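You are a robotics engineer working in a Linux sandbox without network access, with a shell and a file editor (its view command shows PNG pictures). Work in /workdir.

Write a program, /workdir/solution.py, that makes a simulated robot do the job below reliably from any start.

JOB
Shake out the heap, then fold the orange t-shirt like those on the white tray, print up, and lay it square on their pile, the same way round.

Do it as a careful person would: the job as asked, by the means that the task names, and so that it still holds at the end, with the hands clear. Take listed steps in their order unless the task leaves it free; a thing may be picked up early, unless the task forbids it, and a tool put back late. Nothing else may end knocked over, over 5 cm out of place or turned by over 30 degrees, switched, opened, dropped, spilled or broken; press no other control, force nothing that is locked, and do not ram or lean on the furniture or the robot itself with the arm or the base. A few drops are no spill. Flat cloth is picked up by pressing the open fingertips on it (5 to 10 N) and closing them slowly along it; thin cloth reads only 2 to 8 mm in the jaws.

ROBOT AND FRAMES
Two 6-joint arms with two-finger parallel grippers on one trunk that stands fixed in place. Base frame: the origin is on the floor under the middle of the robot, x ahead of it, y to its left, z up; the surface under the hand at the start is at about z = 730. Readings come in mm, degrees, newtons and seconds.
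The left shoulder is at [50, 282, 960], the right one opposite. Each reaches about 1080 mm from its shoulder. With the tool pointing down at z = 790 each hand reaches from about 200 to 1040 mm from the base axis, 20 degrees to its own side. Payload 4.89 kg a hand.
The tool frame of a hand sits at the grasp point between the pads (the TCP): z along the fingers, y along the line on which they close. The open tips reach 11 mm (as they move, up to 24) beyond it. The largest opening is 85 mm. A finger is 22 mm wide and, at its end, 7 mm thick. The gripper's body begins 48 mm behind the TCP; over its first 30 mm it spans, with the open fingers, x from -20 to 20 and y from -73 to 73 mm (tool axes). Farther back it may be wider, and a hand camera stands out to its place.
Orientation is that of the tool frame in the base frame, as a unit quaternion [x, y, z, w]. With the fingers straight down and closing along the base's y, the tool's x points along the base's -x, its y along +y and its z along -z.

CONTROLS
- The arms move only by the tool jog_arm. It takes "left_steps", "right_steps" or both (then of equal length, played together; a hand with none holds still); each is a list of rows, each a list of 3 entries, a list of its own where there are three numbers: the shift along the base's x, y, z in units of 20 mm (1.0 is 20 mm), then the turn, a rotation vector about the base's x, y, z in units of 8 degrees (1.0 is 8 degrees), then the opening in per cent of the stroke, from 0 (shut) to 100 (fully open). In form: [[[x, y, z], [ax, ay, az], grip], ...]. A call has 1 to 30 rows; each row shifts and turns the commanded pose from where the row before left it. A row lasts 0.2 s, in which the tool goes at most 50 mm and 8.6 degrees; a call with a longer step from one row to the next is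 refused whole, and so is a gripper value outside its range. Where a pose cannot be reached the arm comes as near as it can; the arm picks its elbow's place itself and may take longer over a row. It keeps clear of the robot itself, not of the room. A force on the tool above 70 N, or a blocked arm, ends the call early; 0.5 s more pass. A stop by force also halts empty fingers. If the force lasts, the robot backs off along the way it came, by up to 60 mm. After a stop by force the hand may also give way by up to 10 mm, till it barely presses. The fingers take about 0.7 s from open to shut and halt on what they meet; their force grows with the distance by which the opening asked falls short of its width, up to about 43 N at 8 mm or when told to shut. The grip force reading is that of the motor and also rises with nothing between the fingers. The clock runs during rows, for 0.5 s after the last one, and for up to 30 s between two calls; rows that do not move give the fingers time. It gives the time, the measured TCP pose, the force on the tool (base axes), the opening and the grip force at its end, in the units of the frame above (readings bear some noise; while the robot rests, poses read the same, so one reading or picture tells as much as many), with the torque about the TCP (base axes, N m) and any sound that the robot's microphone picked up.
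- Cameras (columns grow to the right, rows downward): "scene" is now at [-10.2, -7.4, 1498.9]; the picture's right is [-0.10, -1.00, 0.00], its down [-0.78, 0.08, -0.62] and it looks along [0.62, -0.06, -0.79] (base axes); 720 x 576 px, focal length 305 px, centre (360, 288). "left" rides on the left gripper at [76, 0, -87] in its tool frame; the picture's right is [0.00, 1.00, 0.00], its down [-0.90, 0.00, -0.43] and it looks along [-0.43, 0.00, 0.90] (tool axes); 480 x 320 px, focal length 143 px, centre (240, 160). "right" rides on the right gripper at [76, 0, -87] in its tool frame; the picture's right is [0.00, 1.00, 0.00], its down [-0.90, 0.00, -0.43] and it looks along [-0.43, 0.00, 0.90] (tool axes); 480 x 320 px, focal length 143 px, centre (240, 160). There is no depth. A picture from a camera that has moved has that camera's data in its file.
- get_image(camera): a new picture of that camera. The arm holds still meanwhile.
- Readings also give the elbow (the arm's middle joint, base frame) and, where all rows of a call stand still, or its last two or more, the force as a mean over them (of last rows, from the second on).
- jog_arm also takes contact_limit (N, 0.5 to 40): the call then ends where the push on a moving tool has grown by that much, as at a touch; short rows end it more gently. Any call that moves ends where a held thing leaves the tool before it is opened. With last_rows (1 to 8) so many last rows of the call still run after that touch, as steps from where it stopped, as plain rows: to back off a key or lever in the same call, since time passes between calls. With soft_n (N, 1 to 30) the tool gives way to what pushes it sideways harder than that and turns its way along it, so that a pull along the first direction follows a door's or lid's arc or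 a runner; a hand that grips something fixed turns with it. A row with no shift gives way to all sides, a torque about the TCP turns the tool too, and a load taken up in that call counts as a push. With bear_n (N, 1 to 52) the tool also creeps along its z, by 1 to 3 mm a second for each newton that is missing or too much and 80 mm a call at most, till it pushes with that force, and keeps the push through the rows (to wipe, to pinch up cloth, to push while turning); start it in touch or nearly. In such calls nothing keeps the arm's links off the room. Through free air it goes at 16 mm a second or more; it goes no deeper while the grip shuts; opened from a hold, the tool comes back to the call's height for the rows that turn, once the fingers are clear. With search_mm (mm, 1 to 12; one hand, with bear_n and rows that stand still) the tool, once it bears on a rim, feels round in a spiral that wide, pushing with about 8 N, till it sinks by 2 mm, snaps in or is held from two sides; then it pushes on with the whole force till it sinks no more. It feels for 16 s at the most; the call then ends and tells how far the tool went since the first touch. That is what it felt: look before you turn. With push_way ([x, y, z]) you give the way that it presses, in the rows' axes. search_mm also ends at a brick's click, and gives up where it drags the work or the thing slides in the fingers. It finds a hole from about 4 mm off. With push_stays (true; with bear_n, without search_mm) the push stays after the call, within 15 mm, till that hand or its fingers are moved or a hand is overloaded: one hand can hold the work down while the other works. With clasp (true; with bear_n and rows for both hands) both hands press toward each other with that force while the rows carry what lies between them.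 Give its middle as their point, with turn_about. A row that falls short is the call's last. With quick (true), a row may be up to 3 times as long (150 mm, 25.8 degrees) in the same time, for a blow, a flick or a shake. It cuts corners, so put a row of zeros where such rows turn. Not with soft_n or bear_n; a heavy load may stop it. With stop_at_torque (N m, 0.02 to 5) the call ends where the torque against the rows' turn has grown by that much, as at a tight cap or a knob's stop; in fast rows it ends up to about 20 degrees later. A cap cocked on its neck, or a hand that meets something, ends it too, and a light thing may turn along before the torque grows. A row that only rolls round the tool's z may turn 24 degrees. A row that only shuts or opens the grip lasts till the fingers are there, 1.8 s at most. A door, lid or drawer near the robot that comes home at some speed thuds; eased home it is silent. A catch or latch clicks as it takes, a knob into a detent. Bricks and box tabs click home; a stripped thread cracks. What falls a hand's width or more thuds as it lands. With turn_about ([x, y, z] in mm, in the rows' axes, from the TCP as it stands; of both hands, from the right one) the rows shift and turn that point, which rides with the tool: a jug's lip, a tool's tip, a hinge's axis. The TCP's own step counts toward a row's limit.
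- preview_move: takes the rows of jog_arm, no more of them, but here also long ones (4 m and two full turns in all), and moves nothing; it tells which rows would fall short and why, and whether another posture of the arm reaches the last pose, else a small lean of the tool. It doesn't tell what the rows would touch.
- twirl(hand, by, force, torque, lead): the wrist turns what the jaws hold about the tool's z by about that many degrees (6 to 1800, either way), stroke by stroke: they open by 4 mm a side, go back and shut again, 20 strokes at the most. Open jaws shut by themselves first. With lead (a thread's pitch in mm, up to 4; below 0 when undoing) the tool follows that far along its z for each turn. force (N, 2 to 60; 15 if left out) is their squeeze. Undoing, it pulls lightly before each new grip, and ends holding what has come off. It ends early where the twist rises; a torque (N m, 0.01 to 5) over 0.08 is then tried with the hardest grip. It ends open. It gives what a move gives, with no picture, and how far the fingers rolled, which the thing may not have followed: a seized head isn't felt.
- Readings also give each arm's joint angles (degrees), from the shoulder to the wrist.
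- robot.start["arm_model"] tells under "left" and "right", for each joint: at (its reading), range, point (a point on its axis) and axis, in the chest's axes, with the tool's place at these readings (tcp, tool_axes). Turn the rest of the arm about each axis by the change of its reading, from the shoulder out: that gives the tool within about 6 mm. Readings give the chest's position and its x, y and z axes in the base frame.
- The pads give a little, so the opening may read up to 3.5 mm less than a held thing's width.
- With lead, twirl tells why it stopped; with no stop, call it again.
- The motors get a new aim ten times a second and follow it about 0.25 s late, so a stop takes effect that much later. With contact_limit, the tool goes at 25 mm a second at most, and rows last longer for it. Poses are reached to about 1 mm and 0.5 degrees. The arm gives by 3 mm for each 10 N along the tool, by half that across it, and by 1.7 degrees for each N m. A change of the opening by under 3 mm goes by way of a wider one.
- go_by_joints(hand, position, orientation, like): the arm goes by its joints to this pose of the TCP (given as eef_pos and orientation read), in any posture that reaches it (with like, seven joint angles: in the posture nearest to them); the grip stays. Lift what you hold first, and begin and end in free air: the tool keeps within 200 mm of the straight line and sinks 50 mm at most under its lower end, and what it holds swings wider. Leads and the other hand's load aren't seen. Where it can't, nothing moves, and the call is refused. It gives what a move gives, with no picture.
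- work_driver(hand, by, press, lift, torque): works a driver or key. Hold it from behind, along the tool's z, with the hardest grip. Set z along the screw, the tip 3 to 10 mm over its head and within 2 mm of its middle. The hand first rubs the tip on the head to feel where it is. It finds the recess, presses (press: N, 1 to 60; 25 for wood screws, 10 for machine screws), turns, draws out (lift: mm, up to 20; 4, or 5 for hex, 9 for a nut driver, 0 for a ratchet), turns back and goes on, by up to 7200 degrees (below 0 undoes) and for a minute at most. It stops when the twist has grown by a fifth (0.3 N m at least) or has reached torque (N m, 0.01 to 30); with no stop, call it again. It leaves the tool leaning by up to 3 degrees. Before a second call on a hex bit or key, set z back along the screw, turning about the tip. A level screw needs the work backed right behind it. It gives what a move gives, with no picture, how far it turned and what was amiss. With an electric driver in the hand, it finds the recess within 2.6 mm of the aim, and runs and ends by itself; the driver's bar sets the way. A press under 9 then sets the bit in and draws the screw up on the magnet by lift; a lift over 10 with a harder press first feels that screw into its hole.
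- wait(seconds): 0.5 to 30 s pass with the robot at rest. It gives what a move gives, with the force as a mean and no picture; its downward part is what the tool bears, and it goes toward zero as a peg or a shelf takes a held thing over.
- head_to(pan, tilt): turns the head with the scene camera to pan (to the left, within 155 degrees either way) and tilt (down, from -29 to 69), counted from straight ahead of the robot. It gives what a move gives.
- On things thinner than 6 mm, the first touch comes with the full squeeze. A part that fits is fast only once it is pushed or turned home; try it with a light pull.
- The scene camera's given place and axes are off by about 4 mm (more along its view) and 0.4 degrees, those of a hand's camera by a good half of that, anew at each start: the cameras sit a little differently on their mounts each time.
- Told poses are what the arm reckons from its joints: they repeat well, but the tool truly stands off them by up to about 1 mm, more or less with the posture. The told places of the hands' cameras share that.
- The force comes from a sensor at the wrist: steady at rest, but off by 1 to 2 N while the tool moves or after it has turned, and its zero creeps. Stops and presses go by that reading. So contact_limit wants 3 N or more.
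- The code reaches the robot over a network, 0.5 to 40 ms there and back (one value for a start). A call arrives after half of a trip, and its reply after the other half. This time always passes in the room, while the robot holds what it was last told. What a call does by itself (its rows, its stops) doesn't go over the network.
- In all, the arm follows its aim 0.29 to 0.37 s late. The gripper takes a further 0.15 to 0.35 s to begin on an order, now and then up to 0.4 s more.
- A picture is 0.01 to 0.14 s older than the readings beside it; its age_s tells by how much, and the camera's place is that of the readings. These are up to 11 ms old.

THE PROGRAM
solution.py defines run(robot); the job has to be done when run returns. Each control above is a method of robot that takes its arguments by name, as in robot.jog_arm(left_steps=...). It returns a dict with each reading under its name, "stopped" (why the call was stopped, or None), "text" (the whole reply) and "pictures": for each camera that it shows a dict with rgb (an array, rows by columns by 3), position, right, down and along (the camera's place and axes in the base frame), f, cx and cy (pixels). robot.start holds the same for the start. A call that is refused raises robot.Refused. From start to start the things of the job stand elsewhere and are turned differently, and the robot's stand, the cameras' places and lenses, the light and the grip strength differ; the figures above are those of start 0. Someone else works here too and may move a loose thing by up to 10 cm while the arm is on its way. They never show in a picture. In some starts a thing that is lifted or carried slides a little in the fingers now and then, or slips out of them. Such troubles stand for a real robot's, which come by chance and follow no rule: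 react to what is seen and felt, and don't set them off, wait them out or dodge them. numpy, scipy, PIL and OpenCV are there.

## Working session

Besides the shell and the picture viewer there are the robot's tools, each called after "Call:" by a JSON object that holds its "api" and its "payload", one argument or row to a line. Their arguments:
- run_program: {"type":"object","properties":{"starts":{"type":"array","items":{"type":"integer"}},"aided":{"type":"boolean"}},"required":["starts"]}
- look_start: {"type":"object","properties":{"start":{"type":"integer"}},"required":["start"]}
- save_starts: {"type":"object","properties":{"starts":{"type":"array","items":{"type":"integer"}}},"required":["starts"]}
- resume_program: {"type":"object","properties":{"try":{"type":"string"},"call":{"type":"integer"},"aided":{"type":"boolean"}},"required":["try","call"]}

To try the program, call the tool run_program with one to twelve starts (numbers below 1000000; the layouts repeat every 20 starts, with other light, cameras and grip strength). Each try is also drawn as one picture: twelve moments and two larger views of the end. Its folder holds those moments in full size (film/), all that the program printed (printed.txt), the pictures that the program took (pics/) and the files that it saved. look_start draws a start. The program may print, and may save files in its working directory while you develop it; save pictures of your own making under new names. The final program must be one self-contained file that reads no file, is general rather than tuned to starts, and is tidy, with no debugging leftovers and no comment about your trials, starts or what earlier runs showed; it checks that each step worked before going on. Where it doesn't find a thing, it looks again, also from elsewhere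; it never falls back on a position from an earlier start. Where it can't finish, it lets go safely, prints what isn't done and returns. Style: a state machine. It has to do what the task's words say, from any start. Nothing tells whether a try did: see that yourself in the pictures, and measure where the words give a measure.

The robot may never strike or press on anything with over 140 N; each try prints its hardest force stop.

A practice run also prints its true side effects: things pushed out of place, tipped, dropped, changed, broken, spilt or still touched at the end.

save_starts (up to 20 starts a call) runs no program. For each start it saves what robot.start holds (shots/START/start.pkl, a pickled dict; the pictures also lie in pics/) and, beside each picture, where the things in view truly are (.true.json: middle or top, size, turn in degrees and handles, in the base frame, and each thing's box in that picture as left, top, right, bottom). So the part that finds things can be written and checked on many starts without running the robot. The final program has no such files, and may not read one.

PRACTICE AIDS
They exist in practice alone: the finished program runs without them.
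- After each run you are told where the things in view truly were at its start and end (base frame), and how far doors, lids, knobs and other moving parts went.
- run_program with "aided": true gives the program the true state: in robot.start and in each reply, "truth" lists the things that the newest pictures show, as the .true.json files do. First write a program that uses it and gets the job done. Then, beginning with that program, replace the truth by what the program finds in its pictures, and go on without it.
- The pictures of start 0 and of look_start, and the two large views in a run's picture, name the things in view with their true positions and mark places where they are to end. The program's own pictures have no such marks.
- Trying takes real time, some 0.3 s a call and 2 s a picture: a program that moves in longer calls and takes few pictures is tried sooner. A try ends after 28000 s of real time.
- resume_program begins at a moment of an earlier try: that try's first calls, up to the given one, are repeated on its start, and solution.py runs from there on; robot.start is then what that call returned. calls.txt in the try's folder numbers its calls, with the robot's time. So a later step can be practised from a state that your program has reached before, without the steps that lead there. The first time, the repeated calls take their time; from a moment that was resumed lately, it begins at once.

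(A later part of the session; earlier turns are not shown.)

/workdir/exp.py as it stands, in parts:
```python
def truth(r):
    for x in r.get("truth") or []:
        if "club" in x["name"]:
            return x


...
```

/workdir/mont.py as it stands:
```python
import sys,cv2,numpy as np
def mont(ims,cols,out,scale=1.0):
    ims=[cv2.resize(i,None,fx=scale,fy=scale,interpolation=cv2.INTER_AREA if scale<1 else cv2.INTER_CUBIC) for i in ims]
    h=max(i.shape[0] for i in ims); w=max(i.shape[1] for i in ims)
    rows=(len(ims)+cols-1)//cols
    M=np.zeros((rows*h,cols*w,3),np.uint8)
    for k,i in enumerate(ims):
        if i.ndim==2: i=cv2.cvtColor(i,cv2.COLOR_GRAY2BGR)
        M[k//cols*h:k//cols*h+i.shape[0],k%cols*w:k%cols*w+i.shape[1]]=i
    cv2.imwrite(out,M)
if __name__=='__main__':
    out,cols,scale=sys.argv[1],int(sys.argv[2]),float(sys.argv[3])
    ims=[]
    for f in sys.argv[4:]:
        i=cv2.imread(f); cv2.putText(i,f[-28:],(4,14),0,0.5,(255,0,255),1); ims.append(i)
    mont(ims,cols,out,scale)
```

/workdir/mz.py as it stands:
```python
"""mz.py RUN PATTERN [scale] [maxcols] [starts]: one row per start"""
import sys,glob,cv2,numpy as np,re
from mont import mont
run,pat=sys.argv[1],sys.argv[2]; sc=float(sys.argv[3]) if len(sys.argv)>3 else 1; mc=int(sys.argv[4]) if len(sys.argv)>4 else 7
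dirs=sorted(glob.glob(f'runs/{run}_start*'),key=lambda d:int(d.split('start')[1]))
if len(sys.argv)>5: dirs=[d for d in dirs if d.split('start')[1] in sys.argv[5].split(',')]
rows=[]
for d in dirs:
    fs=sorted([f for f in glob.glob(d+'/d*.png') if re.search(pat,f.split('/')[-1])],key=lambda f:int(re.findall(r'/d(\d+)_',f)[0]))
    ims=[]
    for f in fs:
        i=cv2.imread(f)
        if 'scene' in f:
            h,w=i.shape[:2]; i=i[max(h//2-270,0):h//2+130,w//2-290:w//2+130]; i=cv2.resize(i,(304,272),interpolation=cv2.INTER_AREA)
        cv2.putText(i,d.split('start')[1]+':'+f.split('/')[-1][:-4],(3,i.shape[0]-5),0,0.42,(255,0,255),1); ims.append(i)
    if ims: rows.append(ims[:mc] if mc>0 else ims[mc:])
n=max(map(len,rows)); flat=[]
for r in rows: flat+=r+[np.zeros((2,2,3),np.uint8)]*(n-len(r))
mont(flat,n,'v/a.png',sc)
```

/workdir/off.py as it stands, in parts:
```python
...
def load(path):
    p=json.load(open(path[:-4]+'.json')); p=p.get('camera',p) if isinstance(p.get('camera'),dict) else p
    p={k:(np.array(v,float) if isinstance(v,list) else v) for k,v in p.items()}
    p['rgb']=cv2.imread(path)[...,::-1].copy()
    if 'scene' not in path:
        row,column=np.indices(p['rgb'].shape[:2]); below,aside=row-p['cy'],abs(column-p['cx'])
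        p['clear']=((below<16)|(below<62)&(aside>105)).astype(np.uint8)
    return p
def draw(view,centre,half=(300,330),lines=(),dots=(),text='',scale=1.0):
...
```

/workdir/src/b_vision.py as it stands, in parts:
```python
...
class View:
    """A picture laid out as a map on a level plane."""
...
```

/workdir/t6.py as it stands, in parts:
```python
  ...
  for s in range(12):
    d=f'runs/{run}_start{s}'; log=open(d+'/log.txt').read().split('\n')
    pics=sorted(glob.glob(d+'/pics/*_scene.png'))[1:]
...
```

```bash
cd /workdir; python3 mz.py 011 'inspect' 0.7 9 12,13,14,15,16,17; cp v/a.png v/b.png;  python3 mz.py 011 'inspect' 0.7 9 18,20,21,22,27; for s in 12 13 14 15 16 17 18 20 21 22 27; do grep -h -E "FOLDED|CHECK|SHIFT|PRINT" runs/011_start$s/log.txt | cut -c10-260; done
```

```text
t=211.2 #120 FOLDED 12 size [202.8, 477.2] out 7 fill 0.96 [605.7, 170.3] 290.2 aim [212.9, 239.2] in fit [[-99.3, 4.2], [103.5, 6.0], [99.4, 483.1], [-103.4, 481.4]]
t=235.3 #130 FOLDED 12 size [204.9, 238.0] out 3 fill 0.95 logo [-2.3, 35.2] from collar -16 [656.5, 35.2] 471.2 aim [212.9, 239.2] in fit [[103.3, 506.2], [-101.5, 508.0], [-103.6, 270.0], [101.3, 268.2]]
t=250.5 #136 SHIFT [0.0, 0.0]
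t=262.6 #142 CHECK 12 finish dz 29 logo [-3.5, -11.2] over [21.9, 0.5] [6.0, 16.7] out 11 TRUE ([[104.0, 114.1], [100.7, -108.9], [-128.1, -87.9], [-100.1, 120.6]], [-10.0, -109.6], 831.0)
t=271.7 #146 PRINT Done: the shirt is folded and lies square on the pile.
t=188.0 #106 FOLDED 14 size [204.9, 474.0] out 9 fill 0.95 [603.5, 166.4] 293.6 aim [211.4, 237.6] in fit [[-108.3, 8.8], [96.5, 7.0], [100.7, 481.0], [-104.2, 482.8]]
t=211.8 #116 FOLDED 14 size [211.8, 232.6] out 5 fill 0.94 logo [-2.5, 31.7] from collar -22 [662.7, 32.0] 475.6 aim [211.4, 237.6] in fit [[108.8, 503.3], [-102.8, 512.5], [-112.9, 280.2], [98.7, 270.9]]
t=244.2 #137 FOLDED 16 size [202.3, 469.0] out 11 fill 0.96 [613.5, 150.3] 291.9 aim [210.0, 234.8] in fit [[-101.1, 14.1], [101.2, 14.1], [101.2, 483.1], [-101.1, 483.1]]
t=269.9 #147 FOLDED 16 size [210.2, 232.0] out 4 fill 0.94 logo [-9.5, 30.3] from collar -21 [666.4, 16.0] 474.4 aim [210.0, 234.8] in fit [[109.0, 504.3], [-101.0, 513.5], [-111.1, 281.7], [98.9, 272.5]]
t=202.2 #118 PRINT survey: a move was stopped: stopped in row 7 (left hand): the force on the tool passed its limit at 101 N (the readings are from after the stop); the commanded pose is now the measured one
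t=205.1 #121 PRINT survey: a move was stopped: stopped in row 3 (left hand): the force on the tool passed its limit at 103 N (the readings are from after the stop); the commanded pose is now the measured one
t=206.9 #123 PRINT release: an arm fell short
t=186.9 #107 FOLDED 18 size [204.2, 472.0] out 9 fill 0.96 [607.4, 165.3] 292.4 aim [211.2, 235.0] in fit [[-102.8, 9.6], [101.4, 9.6], [101.4, 481.7], [-102.8, 481.7]]
t=212.0 #118 FOLDED 18 size [204.4, 229.2] out 4 fill 0.96 logo [-2.8, 35.2] from collar -19 [660.5, 33.4] 471.9 aim [211.2, 235.0] in fit [[99.3, 503.3], [-105.0, 501.5], [-103.0, 272.4], [101.3, 274.2]]
t=225.7 #124 SHIFT [0.0, 0.0]
t=238.9 #130 CHECK 18 finish dz 28 logo [-3.9, -9.9] over [8.2, 6.7] [3.0, 8.7] out 6 TRUE ([[94.3, 109.6], [93.5, -114.7], [-118.5, -100.9], [-104.5, 115.3]], [-1.5, -111.1], 832.0)
t=247.1 #134 PRINT Done: the shirt is folded and lies square on the pile.
t=184.6 #108 FOLDED 6 size [204.6, 471.4] out 9 fill 0.95 [604.0, 166.1] 293.2 aim [210.2, 235.1] in fit [[-102.5, 8.1], [102.1, 9.9], [98.0, 481.2], [-106.6, 479.5]]
t=209.4 #118 FOLDED 6 size [212.2, 233.9] out 6 fill 0.93 logo [-5.6, 34.4] from collar -17 [661.5, 37.2] 474.7 aim [210.2, 235.1] in fit [[106.6, 500.9], [-105.6, 504.6], [-109.6, 270.8], [102.5, 267.1]]
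t=224.1 #124 SHIFT [0.0, 0.0]
t=237.9 #130 CHECK 6 finish dz 25 logo [-5.2, -10.6] over [6.5, -1.3] [12.5, 15.7] out 6 TRUE ([[108.9, 112.2], [115.2, -83.8], [-107.6, -99.1], [-102.5, 119.2]], [-6.8, -107.3], 832.0)
t=247.9 #134 PRINT Done: the shirt is folded and lies square on the pile.
t=179.6 #100 PRINT shake_out: the cloth is not where it was seen
t=247.1 #140 FOLDED 1 size [204.4, 473.7] out 9 fill 0.96 [652.1, 116.7] 290.3 aim [212.5, 237.1] in fit [[-98.9, 6.2], [105.5, 9.7], [97.2, 483.4], [-107.1, 479.8]]
t=270.3 #150 FOLDED 1 size [206.4, 237.3] out 5 fill 0.96 logo [-7.0, 35.1] from collar -16 [707.6, -29.5] 468.8 aim [212.5, 237.1] in fit [[95.5, 524.2], [-110.7, 515.2], [-100.4, 278.1], [105.9, 287.1]]
t=285.8 #156 SHIFT [0.0, 0.0]
t=299.5 #162 CHECK 1 finish dz 28 logo [-6.0, -11.0] over [7.4, 4.0] [6.8, 13.5] out 6 TRUE ([[-98.5, 124.1], [101.9, 121.9], [98.8, -99.1], [-107.7, -91.7]], [5.9, -110.2], 829.0)
t=309.6 #166 PRINT Done: the shirt is folded and lies square on the pile.
```

View /workdir/v/b.png

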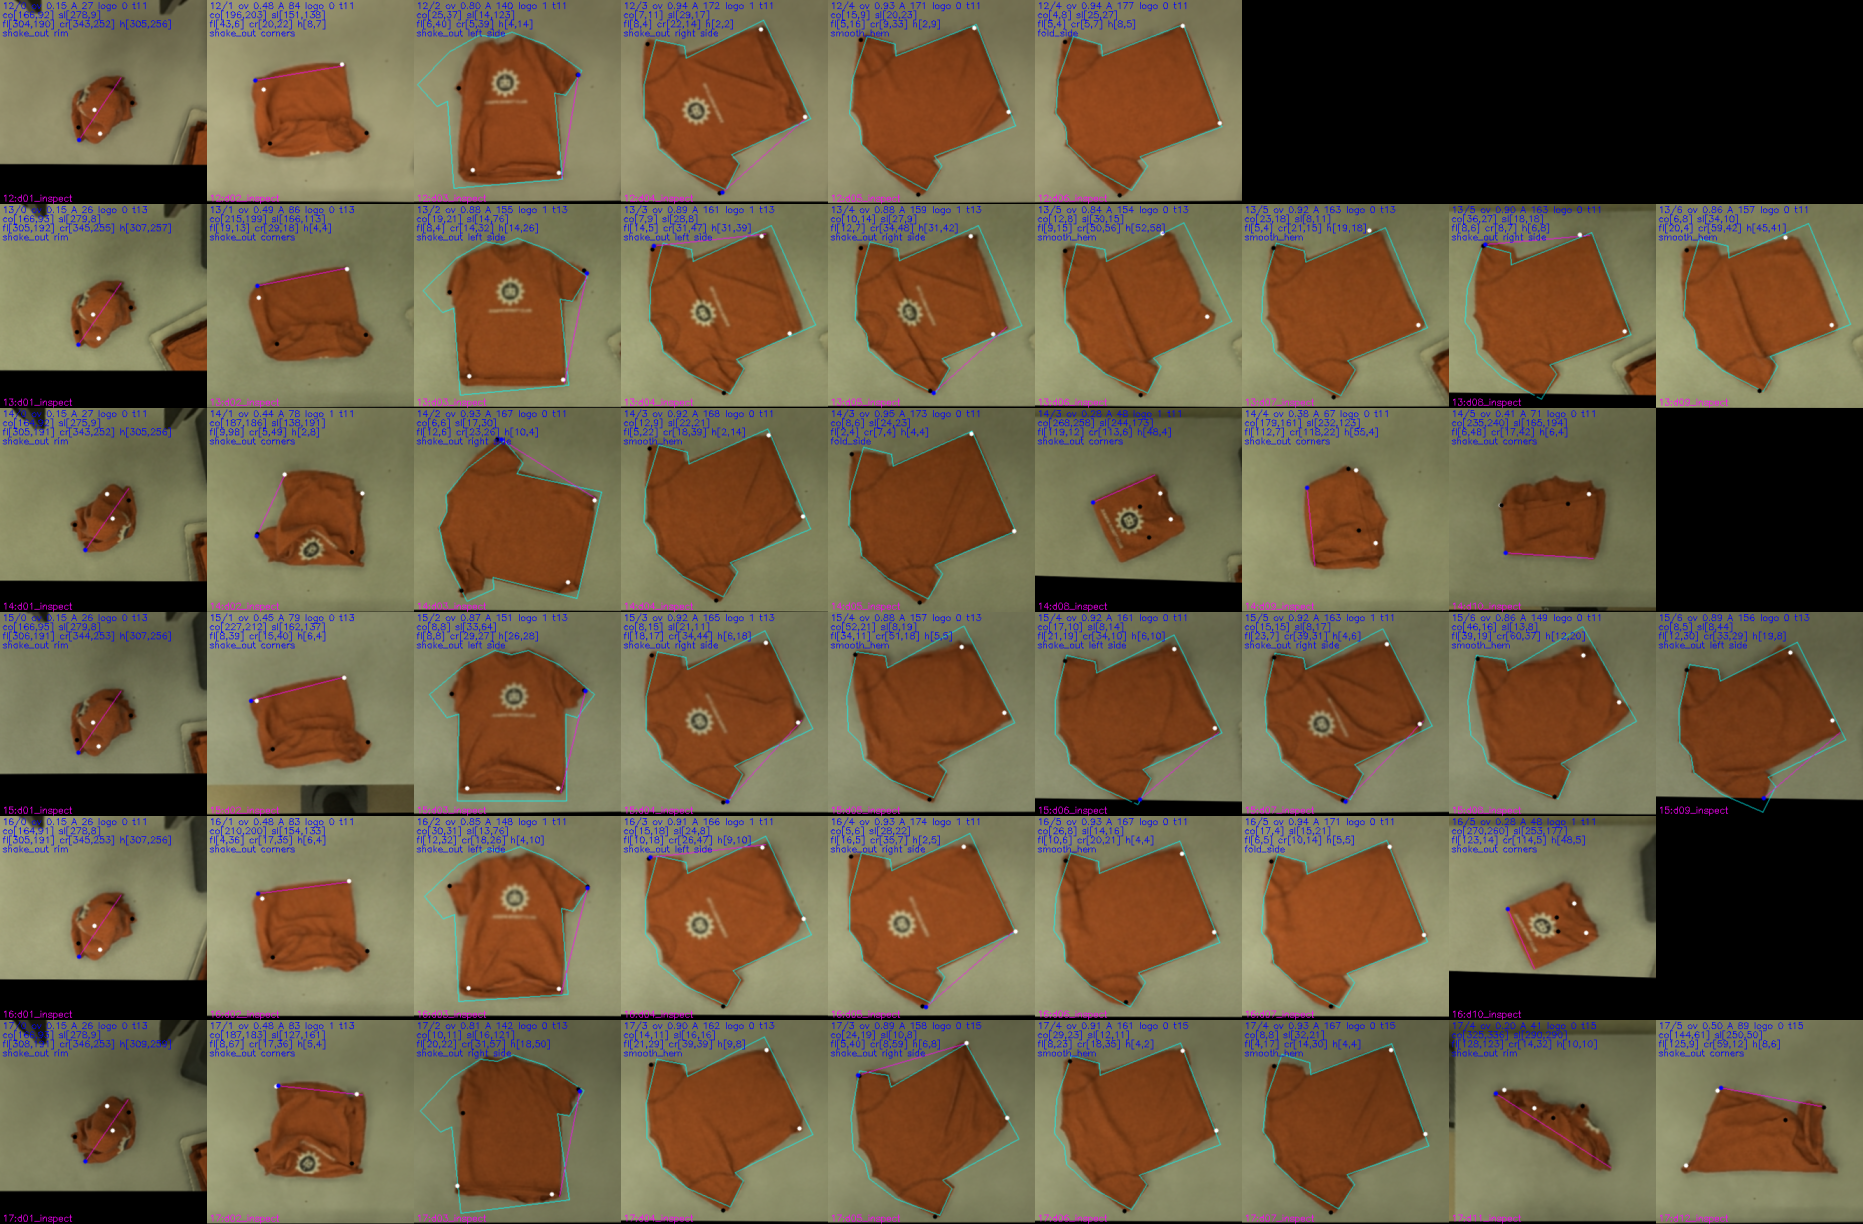

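View /workdir/v/a.png

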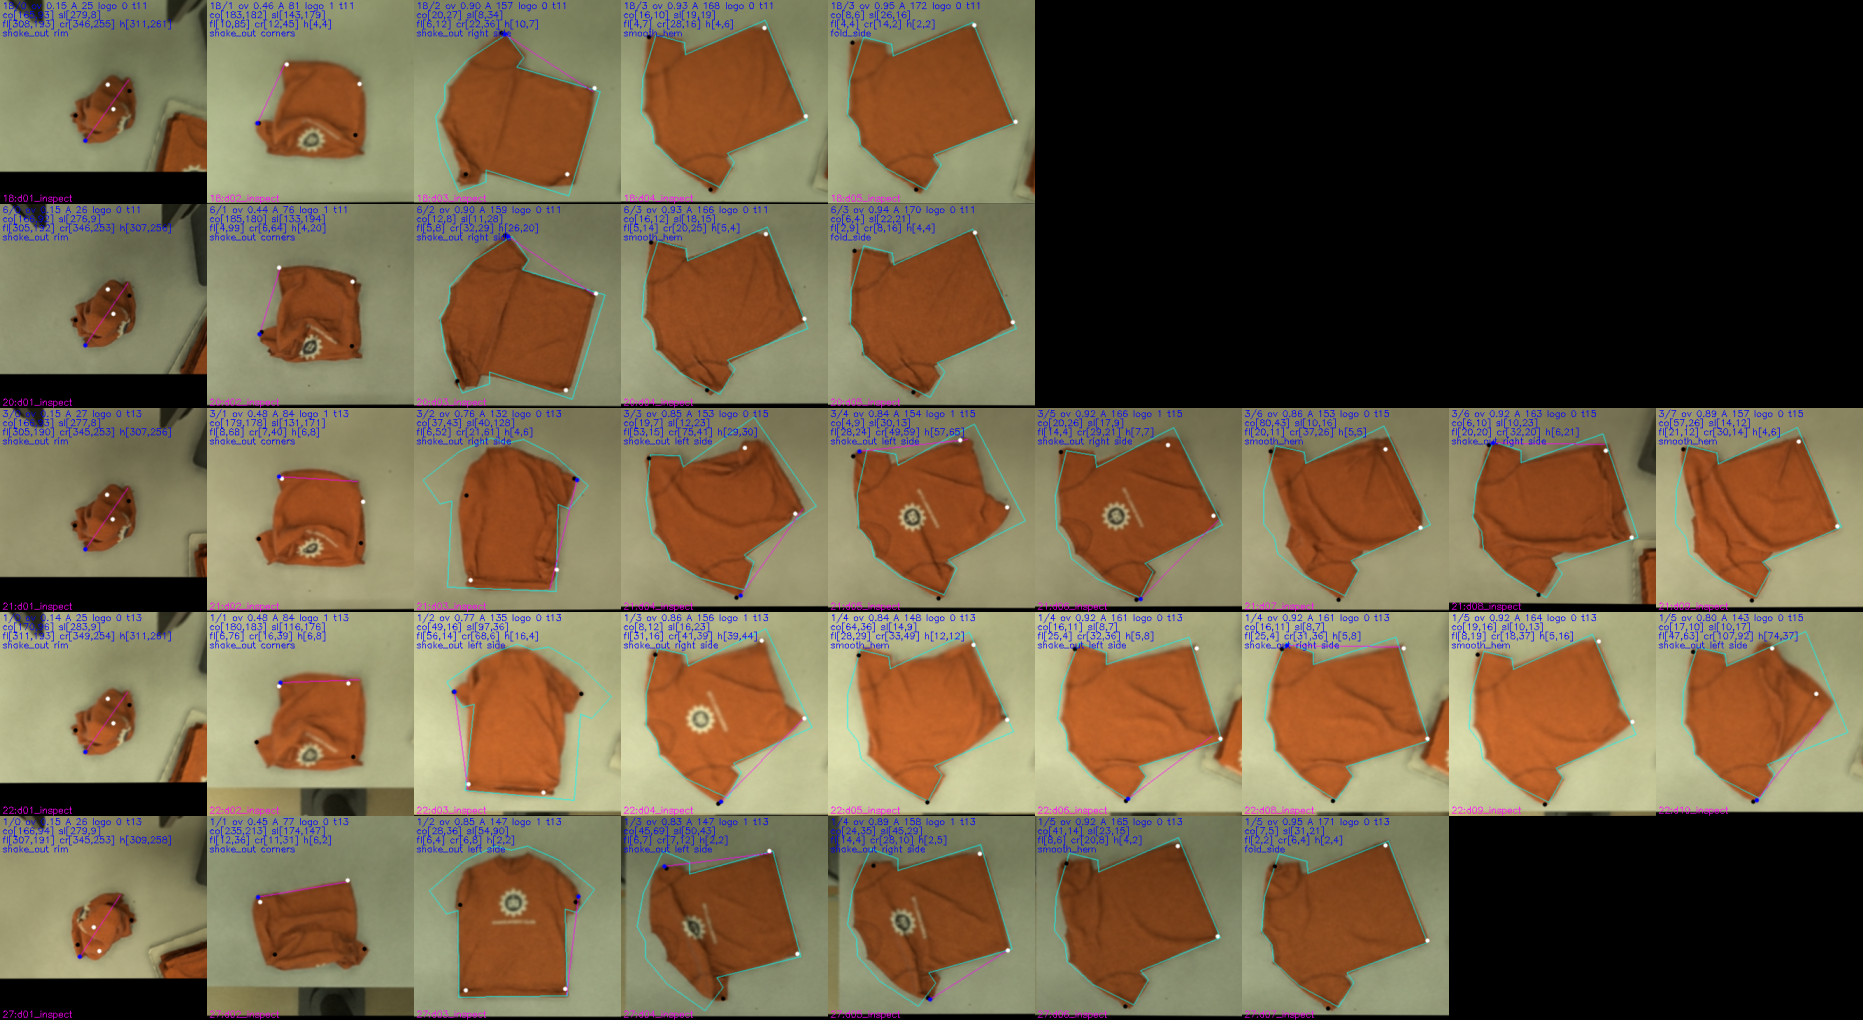

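```bash
cd /workdir; grep -n -A22 "t=18[0-9].* STATE smooth_hem" runs/011_start17/log.txt | cut -c1-330 | head -50; head -24 runs/011_start19/log.txt | cut -c1-260; ls runs/011_start17 runs/011_start19/pics | head -50 | tr '\n' ' '
```

```text
150:05:18:52 t=188.3 #110 STATE smooth_hem
151-05:18:56 t=193.7 #111   jog 23 {}  ([831.4, 1.5, 874.2], 85.1, [1.9, 0.3, 0.4]) ([586.0, -94.9, 873.4], 85.1, [0.0, -0.1, 1.2]) 
152-05:18:56 t=193.7 #112   pic left {'own_corners': [[849.0, -8.0, 732.0], [583.0, -117.0, 732.0], [333.0, 183.0, 739.0], [797.0, 362.0, 743.0]], 'neck': [537.0, 368.0, 732.0], 'lies_open': 0.95, 'top_z': 757.0, 'centre': [620.0, 169.0, 734.0], 'corners': [[333.0, 183.0, 739.0], [577.0, -121.0, 738.0], [861.0, -6.0, 732.0], [78
153-05:18:57 t=193.7 #113   pic right {'own_corners': [[849.0, -8.0, 732.0], [583.0, -117.0, 732.0], [333.0, 183.0, 739.0], [797.0, 362.0, 743.0]], 'neck': [537.0, 368.0, 732.0], 'lies_open': 0.95, 'top_z': 757.0, 'centre': [620.0, 169.0, 734.0], 'corners': [[333.0, 183.0, 739.0], [577.0, -121.0, 738.0], [861.0, -6.0, 732.0], [7
154-05:18:57 t=193.7 #113 CORNERS [[853.3, -9.2], [575.4, -117.5]] [[5.6, 8.3], [-0.3, -1.3]]
155-05:18:59 t=195.8 #114   jog 3 {}  ([831.0, 10.8, 778.5], 12.7, [1.9, 0.8, 1.3]) ([589.1, -92.3, 778.9], 12.7, [0.0, -0.2, 1.2]) 
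156-05:19:06 t=196.9 #115   jog 2 {}  ([831.1, 10.8, 757.6], 12.7, [1.0, 1.1, 6.1]) ([589.1, -92.1, 756.8], 12.7, [-0.2, -0.1, 4.8]) 
157-05:19:12 t=197.8 #116   jog 1 {}  ([831.3, 10.7, 757.5], 12.7, [0.3, 1.3, 7.8]) ([589.2, -92.1, 756.5], 12.7, [-2.0, -1.1, 9.9]) 
158-05:19:33 t=200.4 #117   jog 9 {}  ([846.8, -9.8, 883.4], 12.7, [1.5, -0.1, 1.0]) ([560.5, -115.6, 883.0], 12.7, [0.0, -0.3, 0.5]) 
159-05:19:33 t=200.4 #117 STATE survey
160-05:19:49 t=202.2 #118   jog 13 {} stopped in row 7 (left hand): the force on the tool passed its limit at 101 N (the readings are from after the stop); the commanded pose is now the measured one ([753.7, 160.2, 992.1], 85.1, [-23.0, -36.6, -0.9]) ([482.9, -193.2, 1002.7], 85.1, [29.6, 34.8, -2.7]) TEXT clock: 202.2 | left_ee
161-05:19:49 t=202.2 #118 PRINT survey: a move was stopped: stopped in row 7 (left hand): the force on the tool passed its limit at 101 N (the readings are from after the stop); the commanded pose is now the measured one
162-05:19:49 t=202.2 #118 STATE recover
163-05:19:51 t=202.2 #119   pic scene {'own_corners': [[703.0, 141.0, 993.0], [472.0, -159.0, 998.0], [385.0, -103.0, 732.0], [739.0, 168.0, 749.0]], 'neck': [509.0, 122.0, 732.0], 'lies_open': 0.33, 'top_z': 1000.0, 'centre': [565.0, 34.0, 826.0], 'corners': [[372.0, -55.0, 737.0], [448.0, -172.0, 993.0], [748.0, 161.0, 747.0],
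164-05:19:51 t=202.2 #119 STATE release
165-05:20:07 t=204.1 #120   jog 2 {}  ([752.7, 153.8, 1029.0], 42.8, [-26.0, -34.6, 1.1]) ([480.6, -190.1, 1038.8], 43.1, [27.8, 35.5, 0.3]) 
166-05:20:07 t=204.1 #120 STATE survey
167-05:20:24 t=205.1 #121   jog 8 {} stopped in row 3 (left hand): the force on the tool passed its limit at 103 N (the readings are from after the stop); the commanded pose is now the measured one ([726.1, 195.7, 1045.5], 79.6, [3.3, -2.5, -0.2]) ([469.2, -226.8, 1057.6], 85.1, [2.6, -0.6, 1.7]) TEXT clock: 205.1 | left_eef_pos
168-05:20:24 t=205.1 #121 PRINT survey: a move was stopped: stopped in row 3 (left hand): the force on the tool passed its limit at 103 N (the readings are from after the stop); the commanded pose is now the measured one
169-05:20:24 t=205.1 #121 STATE recover
170-05:20:25 t=205.1 #122   pic scene {'own_corners': [[795.0, 427.0, 747.0], [714.0, 306.0, 883.0], [633.0, 152.0, 991.0], [750.0, 178.0, 742.0]], 'neck': [545.0, 79.0, 749.0], 'lies_open': 0.23, 'top_z': 998.0, 'centre': [678.0, 240.0, 793.0], 'corners': [[545.0, 79.0, 749.0], [575.0, 59.0, 792.0], [796.0, 453.0, 742.0], [772.
171-05:20:26 t=205.1 #122 STATE release
172-05:20:44 t=206.9 #123   jog 2 {}  ([726.5, 190.4, 1080.6], 42.8, [1.8, 0.5, 0.6]) ([474.5, -207.8, 1090.8], 43.1, [0.2, 0.0, 1.3]) 
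04:58:32 t=0.0 #0 VARIANT 19 tilt 13.0
04:58:32 t=0.0 #0 STATE survey
04:58:34 t=2.9 #1   jog 11 {}  ([520.1, 430.1, 1133.4], 85.1, [-0.8, 3.4, -1.7]) ([520.2, -330.4, 1132.6], 85.1, [2.3, -0.5, 2.3]) 
04:58:36 t=2.9 #2   pic scene {'own_corners': [[637.0, -5.0, 732.0], [561.0, -23.0, 731.0], [539.0, 98.0, 731.0], [617.0, -73.0, 733.0]], 'neck': [465.0, 53.0, 731.0], 'lies_open': 0.17, 'top_z': 857.0, 'centre': [556.0, 0.0, 765.0], 'corners': [[458.0, 65.0, 
04:58:38 t=5.8 #3   jog 11 {}  ([520.2, 430.2, 1133.5], 85.1, [-1.7, 3.3, -2.7]) ([460.6, -416.2, 1154.3], 85.1, [-0.2, 0.0, -0.2]) 
04:58:38 t=5.8 #4   pic right {'own_corners': [[637.0, -5.0, 732.0], [561.0, -23.0, 731.0], [539.0, 98.0, 731.0], [617.0, -73.0, 733.0]], 'neck': [465.0, 53.0, 731.0], 'lies_open': 0.17, 'top_z': 857.0, 'centre': [556.0, 0.0, 765.0], 'corners': [[458.0, 65.0, 
04:58:40 t=7.6 #5   jog 5 {}  ([520.1, 430.1, 1133.6], 85.1, [-1.1, 3.5, -2.3]) ([472.7, -256.9, 1032.0], 85.1, [0.0, -0.6, 0.5]) 
04:58:40 t=7.6 #6   pic right {'own_corners': [[637.0, -5.0, 732.0], [561.0, -23.0, 731.0], [539.0, 98.0, 731.0], [617.0, -73.0, 733.0]], 'neck': [465.0, 53.0, 731.0], 'lies_open': 0.17, 'top_z': 857.0, 'centre': [556.0, 0.0, 765.0], 'corners': [[458.0, 65.0, 
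04:58:41 t=7.6 #6 PILE ([420.7, -253.4], np.float64(-164.6), [209.8, 229.2], np.float64(785.3), 'out 6', [-8.9, 56.5])
04:58:41 t=7.6 #6 STATE inspect
04:58:44 t=11.5 #7   jog 11 {}  ([628.4, 7.6, 1077.4], 85.1, [-0.8, 0.3, 0.7]) ([520.3, -329.0, 1133.4], 85.1, [2.3, -0.7, 2.2]) 
04:58:45 t=11.5 #8   pic left {'own_corners': [[637.0, -5.0, 732.0], [561.0, -23.0, 731.0], [539.0, 98.0, 731.0], [617.0, -73.0, 733.0]], 'neck': [465.0, 53.0, 731.0], 'lies_open': 0.17, 'top_z': 857.0, 'centre': [556.0, 0.0, 765.0], 'corners': [[458.0, 65.0, 
04:58:45 t=11.5 #8 PRINT inspect: the shirt is not where it was seen
04:58:45 t=11.5 #8 STATE recover
04:58:45 t=11.5 #9   pic scene {'own_corners': [[637.0, -5.0, 732.0], [561.0, -23.0, 731.0], [539.0, 98.0, 731.0], [617.0, -73.0, 733.0]], 'neck': [465.0, 53.0, 731.0], 'lies_open': 0.17, 'top_z': 857.0, 'centre': [556.0, 0.0, 765.0], 'corners': [[458.0, 65.0,
04:58:46 t=11.5 #9 STATE release
04:58:47 t=13.5 #10   jog 2 {}  ([628.7, 6.6, 1111.2], 85.1, [-0.9, -0.4, 0.8]) ([520.1, -330.1, 1168.2], 85.1, [1.9, -0.3, 2.0]) 
04:58:47 t=13.5 #10 STATE survey
04:58:49 t=16.4 #11   jog 11 {}  ([520.0, 430.2, 1133.7], 85.1, [-1.5, 3.8, -2.1]) ([520.7, -329.9, 1132.5], 85.1, [2.0, -0.3, 2.4]) 
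04:58:51 t=16.4 #12   pic scene {'own_corners': [[637.0, -5.0, 732.0], [561.0, -23.0, 731.0], [539.0, 98.0, 731.0], [617.0, -73.0, 733.0]], 'neck': [465.0, 53.0, 731.0], 'lies_open': 0.17, 'top_z': 857.0, 'centre': [556.0, 0.0, 765.0], 'corners': [[458.0, 65.0
04:58:51 t=16.4 #12 STATE inspect
04:58:54 t=20.2 #13   jog 11 {}  ([629.1, 8.0, 1078.1], 85.1, [-0.4, -0.2, 0.4]) ([520.0, -329.7, 1132.9], 85.1, [1.4, -0.5, 2.1]) 
04:58:54 t=20.2 #14   pic left {'own_corners': [[637.0, -5.0, 732.0], [561.0, -23.0, 731.0], [539.0, 98.0, 731.0], [617.0, -73.0, 733.0]], 'neck': [465.0, 53.0, 731.0], 'lies_open': 0.17, 'top_z': 857.0, 'centre': [556.0, 0.0, 765.0], 'corners': [[458.0, 65.0,
04:58:54 t=20.2 #14 PRINT inspect: the shirt is not where it was seen
runs/011_start17: calls.txt d01_inspect.png d02_inspect.png d03_inspect.png d04_inspect.png d05_inspect.png d06_inspect.png d07_inspect.png d08_recover_scene.png d09_recover_scene.png d10_recover_scene.png d11_inspect.png d12_inspect.png d13_inspect.png film film.png log.txt pics printed.txt solution.py  runs/011_start19/pics: 000_left.json 000_left.png 000_right.json 000_right.png 000_scene.json 000_scene.png 002_scene.json 002_scene.png 004_right.json 004_right.png 006_right.json 006_right.png 009_left.json 009_left.png 010_scene.json 010_scene.png 013_scene.json 013_scene.png 015_left.json 015_left.png 016_scene.json 016_scene.png 019_scene.json 019_scene.png 021_left.json 021_left.png 022_scene.json 
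```

```bash
cd /workdir; python3 mont.py v/a.png 3 0.85 runs/011_start17/d*recover*.png runs/011_start19/pics/002_scene.png $(ls runs/011_start19/pics/*_left.png | sed -n 2p) $(ls runs/011_start19/pics/*_right.png | sed -n 2,3p)
```

```text
(no output)
```

View /workdir/v/a.png

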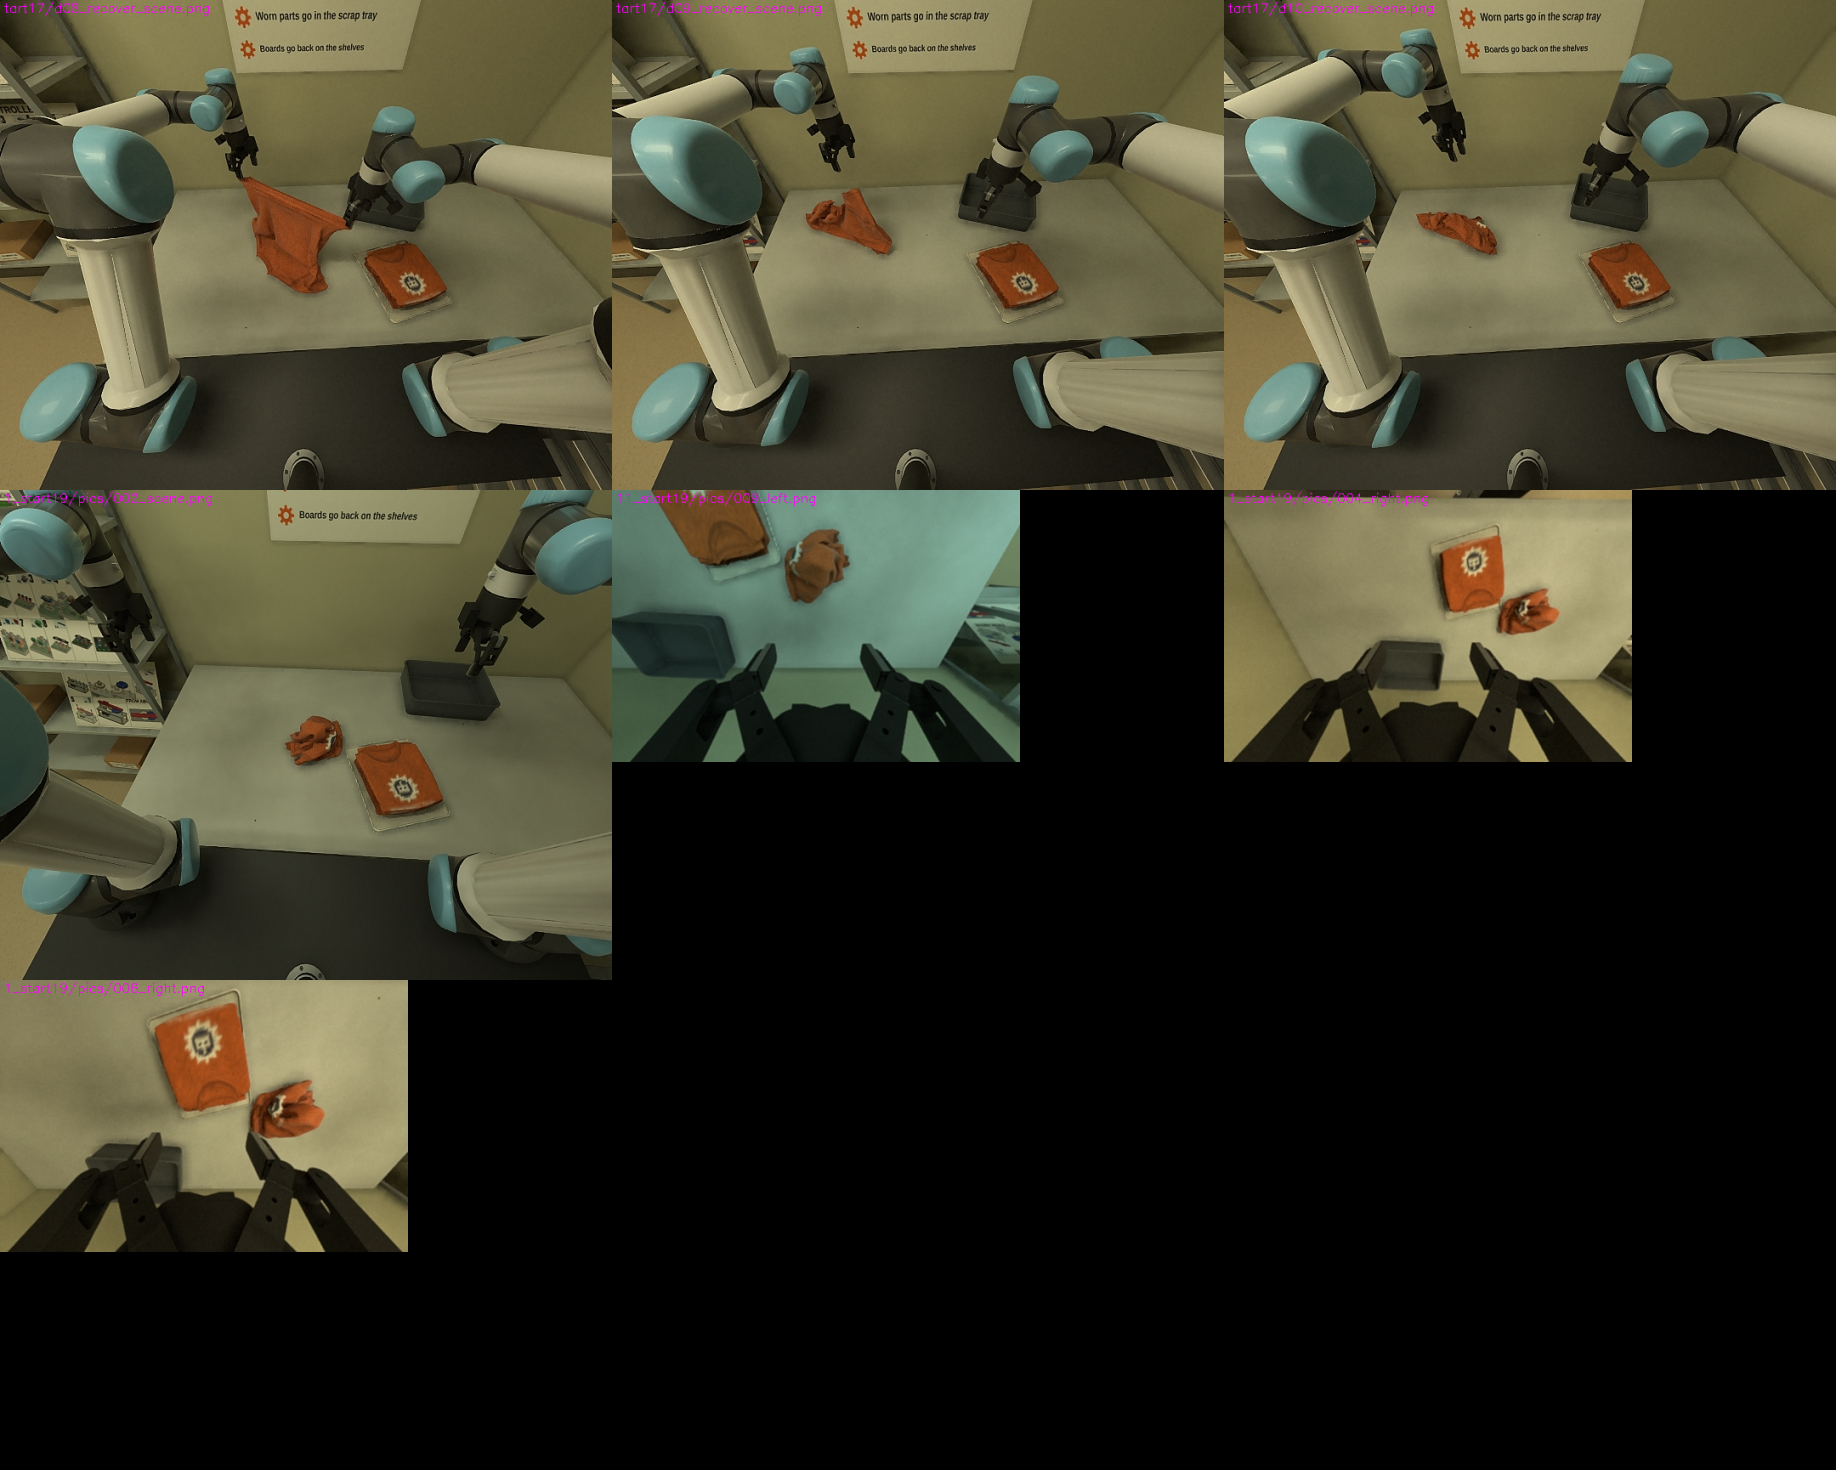

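```bash
cd /workdir; cat > cz.py <<'EOF'
"""cz.py RUN STATE starts : close-range hand pictures taken in a state, as maps"""
from off import *
import sys
run,state=sys.argv[1],sys.argv[2]; ims=[]
for s in sys.argv[3].split(','):
    d=f'runs/{run}_start{s}'; idx={c:0 for c in('left','right','scene')}
    files={c:sorted(glob.glob(f'{d}/pics/*_{c}.png'))[1:] for c in idx}
    cur=None; last={}; truth=None
    for l in open(d+'/log.txt'):
        m=re.search(r'  pic (\w+) (.*)',l)
        if m:
            last[m[1]]=files[m[1]][idx[m[1]]]; idx[m[1]]+=1
            try: truth=eval(m[2]) or truth
            except: pass
        if 'STATE' in l: cur=l.split()[-1]
        if 'CORNERS' in l and re.search(state,cur):
            a=eval('['+l.split('CORNERS')[1].replace(']] [[',']],[[')+']'); C=np.add(*a)
            for k,h in enumerate(('left','right')):
                v=View(load(last[h]),738); g=v.rgb[...,0]; v.rgb=np.clip((v.rgb/np.median(g[v.orange]))**1.6*170,0,255) if v.orange.any() else v.rgb
                ims.append(draw(v,C[k],(110,110),(),[(np.array(c[:2]),(255,255,255)) for c in truth['own_corners']]+[(C[k],(255,0,0))],f"{s} {l.split()[1]} {h}\n"+' '.join(str(int(c[2]-730)) for c in truth['own_corners']),2.1))
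mont(ims,8,'v/a.png',1)
EOF
python3 cz.py 011 smooth_hem 12,13,14,15,16,17,18,20,21,22,27; grep -B1 STRETCH runs/011_start{12,15,16,21}/log.txt | cut -c1-220 | grep -v '^--' | sed 's/runs.011_//' | head -0; for s in 12 13 15 16 17 18 21 22; do echo $s; grep -B2 STRETCH runs/011_start$s/log.txt | grep -v quick | grep -v '^--' | cut -c10-190 | tail -n +5; done
```

```text
12
t=103.8 #61   jog 1 {}  ([500.0, 328.1, 1330.0], 2.3, [3.4, -7.7, 2.9]) ([500.0, -8.5, 1265.6], 4.0, [-6.0, 6.5, -2.0]) 
t=105.8 #62 STRETCH 342
t=135.2 #79   jog 1 {}  ([500.4, 328.8, 1331.3], 4.4, [2.5, -8.4, 3.3]) ([500.8, -7.4, 1265.9], 4.0, [-6.9, 5.4, -2.3]) 
t=137.2 #80 STRETCH 342
13
t=99.2 #58   jog 1 {}  ([499.9, 316.4, 1337.0], 3.2, [1.3, -1.2, 1.4]) ([500.0, -16.2, 1259.7], 3.2, [-0.5, 2.5, -1.1]) 
t=101.9 #59 STRETCH 342
t=134.8 #75   jog 1 {}  ([499.0, 316.0, 1336.7], 4.0, [1.3, -0.8, 0.3]) ([500.2, -16.1, 1259.4], 4.8, [-0.1, 1.6, -1.4]) 
t=137.5 #76 STRETCH 342
t=170.5 #94   jog 1 {}  ([500.5, 311.5, 1335.2], 2.8, [1.0, -1.7, 1.3]) ([499.9, -11.5, 1261.2], 4.0, [0.0, 3.1, -1.1]) 
t=173.2 #95 STRETCH 330
t=246.3 #134   jog 1 {}  ([500.6, 318.2, 1331.0], 3.6, [1.5, -2.2, 0.4]) ([500.9, -17.5, 1265.4], 5.6, [-0.8, 3.7, -1.5]) 
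t=248.1 #135 STRETCH 340
15
t=103.5 #61   jog 1 {}  ([500.2, 316.9, 1336.6], 3.1, [-3.4, -4.1, -2.3]) ([499.7, -16.2, 1259.7], 3.6, [0.2, 2.2, 0.9]) 
t=105.5 #62 STRETCH 342
t=137.3 #79   jog 1 {}  ([501.0, 316.4, 1336.9], 3.6, [-3.3, -3.3, -1.6]) ([500.0, -17.2, 1259.4], 3.6, [-0.2, 1.7, 0.4]) 
t=139.4 #80 STRETCH 342
t=190.5 #109   jog 1 {}  ([499.2, 318.2, 1330.0], 3.1, [-3.1, -3.9, -1.7]) ([499.9, -18.6, 1265.7], 3.9, [0.3, 1.1, 0.6]) 
t=192.6 #110 STRETCH 342
t=223.1 #128   jog 1 {}  ([500.2, 317.4, 1330.6], 3.9, [-4.1, -4.0, -1.8]) ([499.4, -17.4, 1265.5], 3.1, [0.1, 1.8, 1.0]) 
t=225.1 #129 STRETCH 342
t=275.7 #158   jog 1 {}  ([499.6, 316.5, 1336.7], 3.6, [-3.8, -3.6, -1.4]) ([500.1, -16.2, 1259.7], 3.6, [-0.2, 1.4, 1.1]) 
t=278.5 #159 STRETCH 342
16
t=105.5 #60   jog 1 {}  ([500.9, 317.7, 1330.5], 3.7, [0.2, 0.2, -0.8]) ([500.2, -17.8, 1265.6], 3.7, [-0.4, 0.6, 0.1]) 
t=108.2 #61 STRETCH 342
t=141.2 #78   jog 1 {}  ([501.4, 319.1, 1330.9], 3.9, [0.5, 0.8, -1.5]) ([500.2, -17.4, 1266.2], 4.8, [-0.1, 0.3, -0.4]) 
t=143.9 #79 STRETCH 342
t=174.1 #96   jog 1 {}  ([500.5, 318.2, 1331.1], 3.2, [0.2, 1.3, -1.0]) ([499.5, -18.1, 1266.6], 3.2, [0.2, 0.0, -0.3]) 
t=176.1 #97 STRETCH 342
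17
t=100.8 #62   jog 1 {}  ([499.7, 316.2, 1336.9], 4.0, [1.4, -0.6, 0.2]) ([500.2, -16.6, 1260.5], 4.0, [-0.1, 0.4, 2.6]) 
t=102.7 #63 STRETCH 342
t=152.1 #91   jog 1 {}  ([499.8, 315.5, 1342.1], 4.0, [1.7, 0.2, -0.2]) ([499.7, -15.1, 1254.5], 2.9, [-0.3, 0.0, 1.6]) 
t=154.0 #92 STRETCH 342
t=240.3 #143   jog 1 {}  ([499.5, 379.2, 1297.7], 3.6, [1.7, -1.8, 0.6]) ([499.5, -79.4, 1298.2], 4.4, [0.0, 1.8, 1.7]) 
t=242.2 #144 STRETCH 456
t=275.8 #165   jog 1 {}  ([500.0, 338.4, 1297.4], 4.8, [1.5, -1.3, 0.4]) ([499.9, -38.4, 1298.4], 3.2, [-0.1, 0.9, 2.0]) 
t=277.8 #166 STRETCH 376
18
t=111.8 #65   jog 1 {}  ([500.6, 387.9, 1330.9], 4.4, [0.5, -1.0, 2.2]) ([500.0, 51.9, 1265.4], 3.0, [3.0, 1.2, -1.0]) 
t=114.5 #66 STRETCH 342
21
t=101.2 #59   jog 1 {}  ([500.5, 317.3, 1336.7], 4.0, [-3.1, 2.3, -2.1]) ([499.7, -17.1, 1259.6], 4.9, [3.7, 1.3, -3.4]) 
t=103.1 #60 STRETCH 342
t=134.7 #79   jog 1 {}  ([500.2, 315.2, 1342.4], 3.6, [-2.3, 1.7, -2.1]) ([499.9, -14.7, 1254.3], 5.9, [3.7, 1.8, -3.4]) 
t=136.7 #80 STRETCH 342
t=166.5 #97   jog 1 {}  ([500.9, 315.1, 1342.7], 4.3, [-3.0, 2.4, -2.1]) ([499.3, -14.3, 1254.2], 4.3, [3.8, 1.0, -3.1]) 
t=168.6 #98 STRETCH 342
t=197.6 #114   jog 1 {}  ([500.3, 315.6, 1342.5], 3.2, [-2.5, 2.6, -2.2]) ([499.6, -15.0, 1254.1], 3.6, [4.2, 0.8, -3.3]) 
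t=199.5 #115 STRETCH 342
t=250.6 #143   jog 1 {}  ([500.1, 315.3, 1343.0], 3.6, [-2.7, 2.5, -1.9]) ([500.0, -15.5, 1253.3], 3.6, [3.5, 0.6, -3.3]) 
t=252.6 #144 STRETCH 342
22
t=106.1 #61   jog 1 {}  ([500.6, 316.1, 1336.6], 3.6, [2.1, -3.0, 0.5]) ([499.7, -16.4, 1260.1], 4.4, [5.4, 4.8, -0.5]) 
t=108.9 #62 STRETCH 342
t=139.3 #78   jog 14 {}  ([500.0, 315.7, 1335.6], 4.0, [3.0, -1.2, 0.2]) ([500.7, -16.8, 1259.8], 4.4, [5.8, 4.5, -1.0]) 
t=141.3 #79 STRETCH 342
t=204.6 #116   jog 1 {}  ([499.4, 317.1, 1337.6], 4.8, [2.3, -2.0, -0.3]) ([500.5, -15.9, 1258.9], 4.0, [5.8, 4.9, -0.5]) 
t=207.3 #117 STRETCH 342
t=254.4 #143   jog 14 {}  ([499.3, 314.4, 1342.7], 4.0, [2.2, -2.4, -0.1]) ([499.4, -15.3, 1254.0], 3.6, [6.1, 4.5, -1.8]) 
t=256.4 #144 STRETCH 342
```

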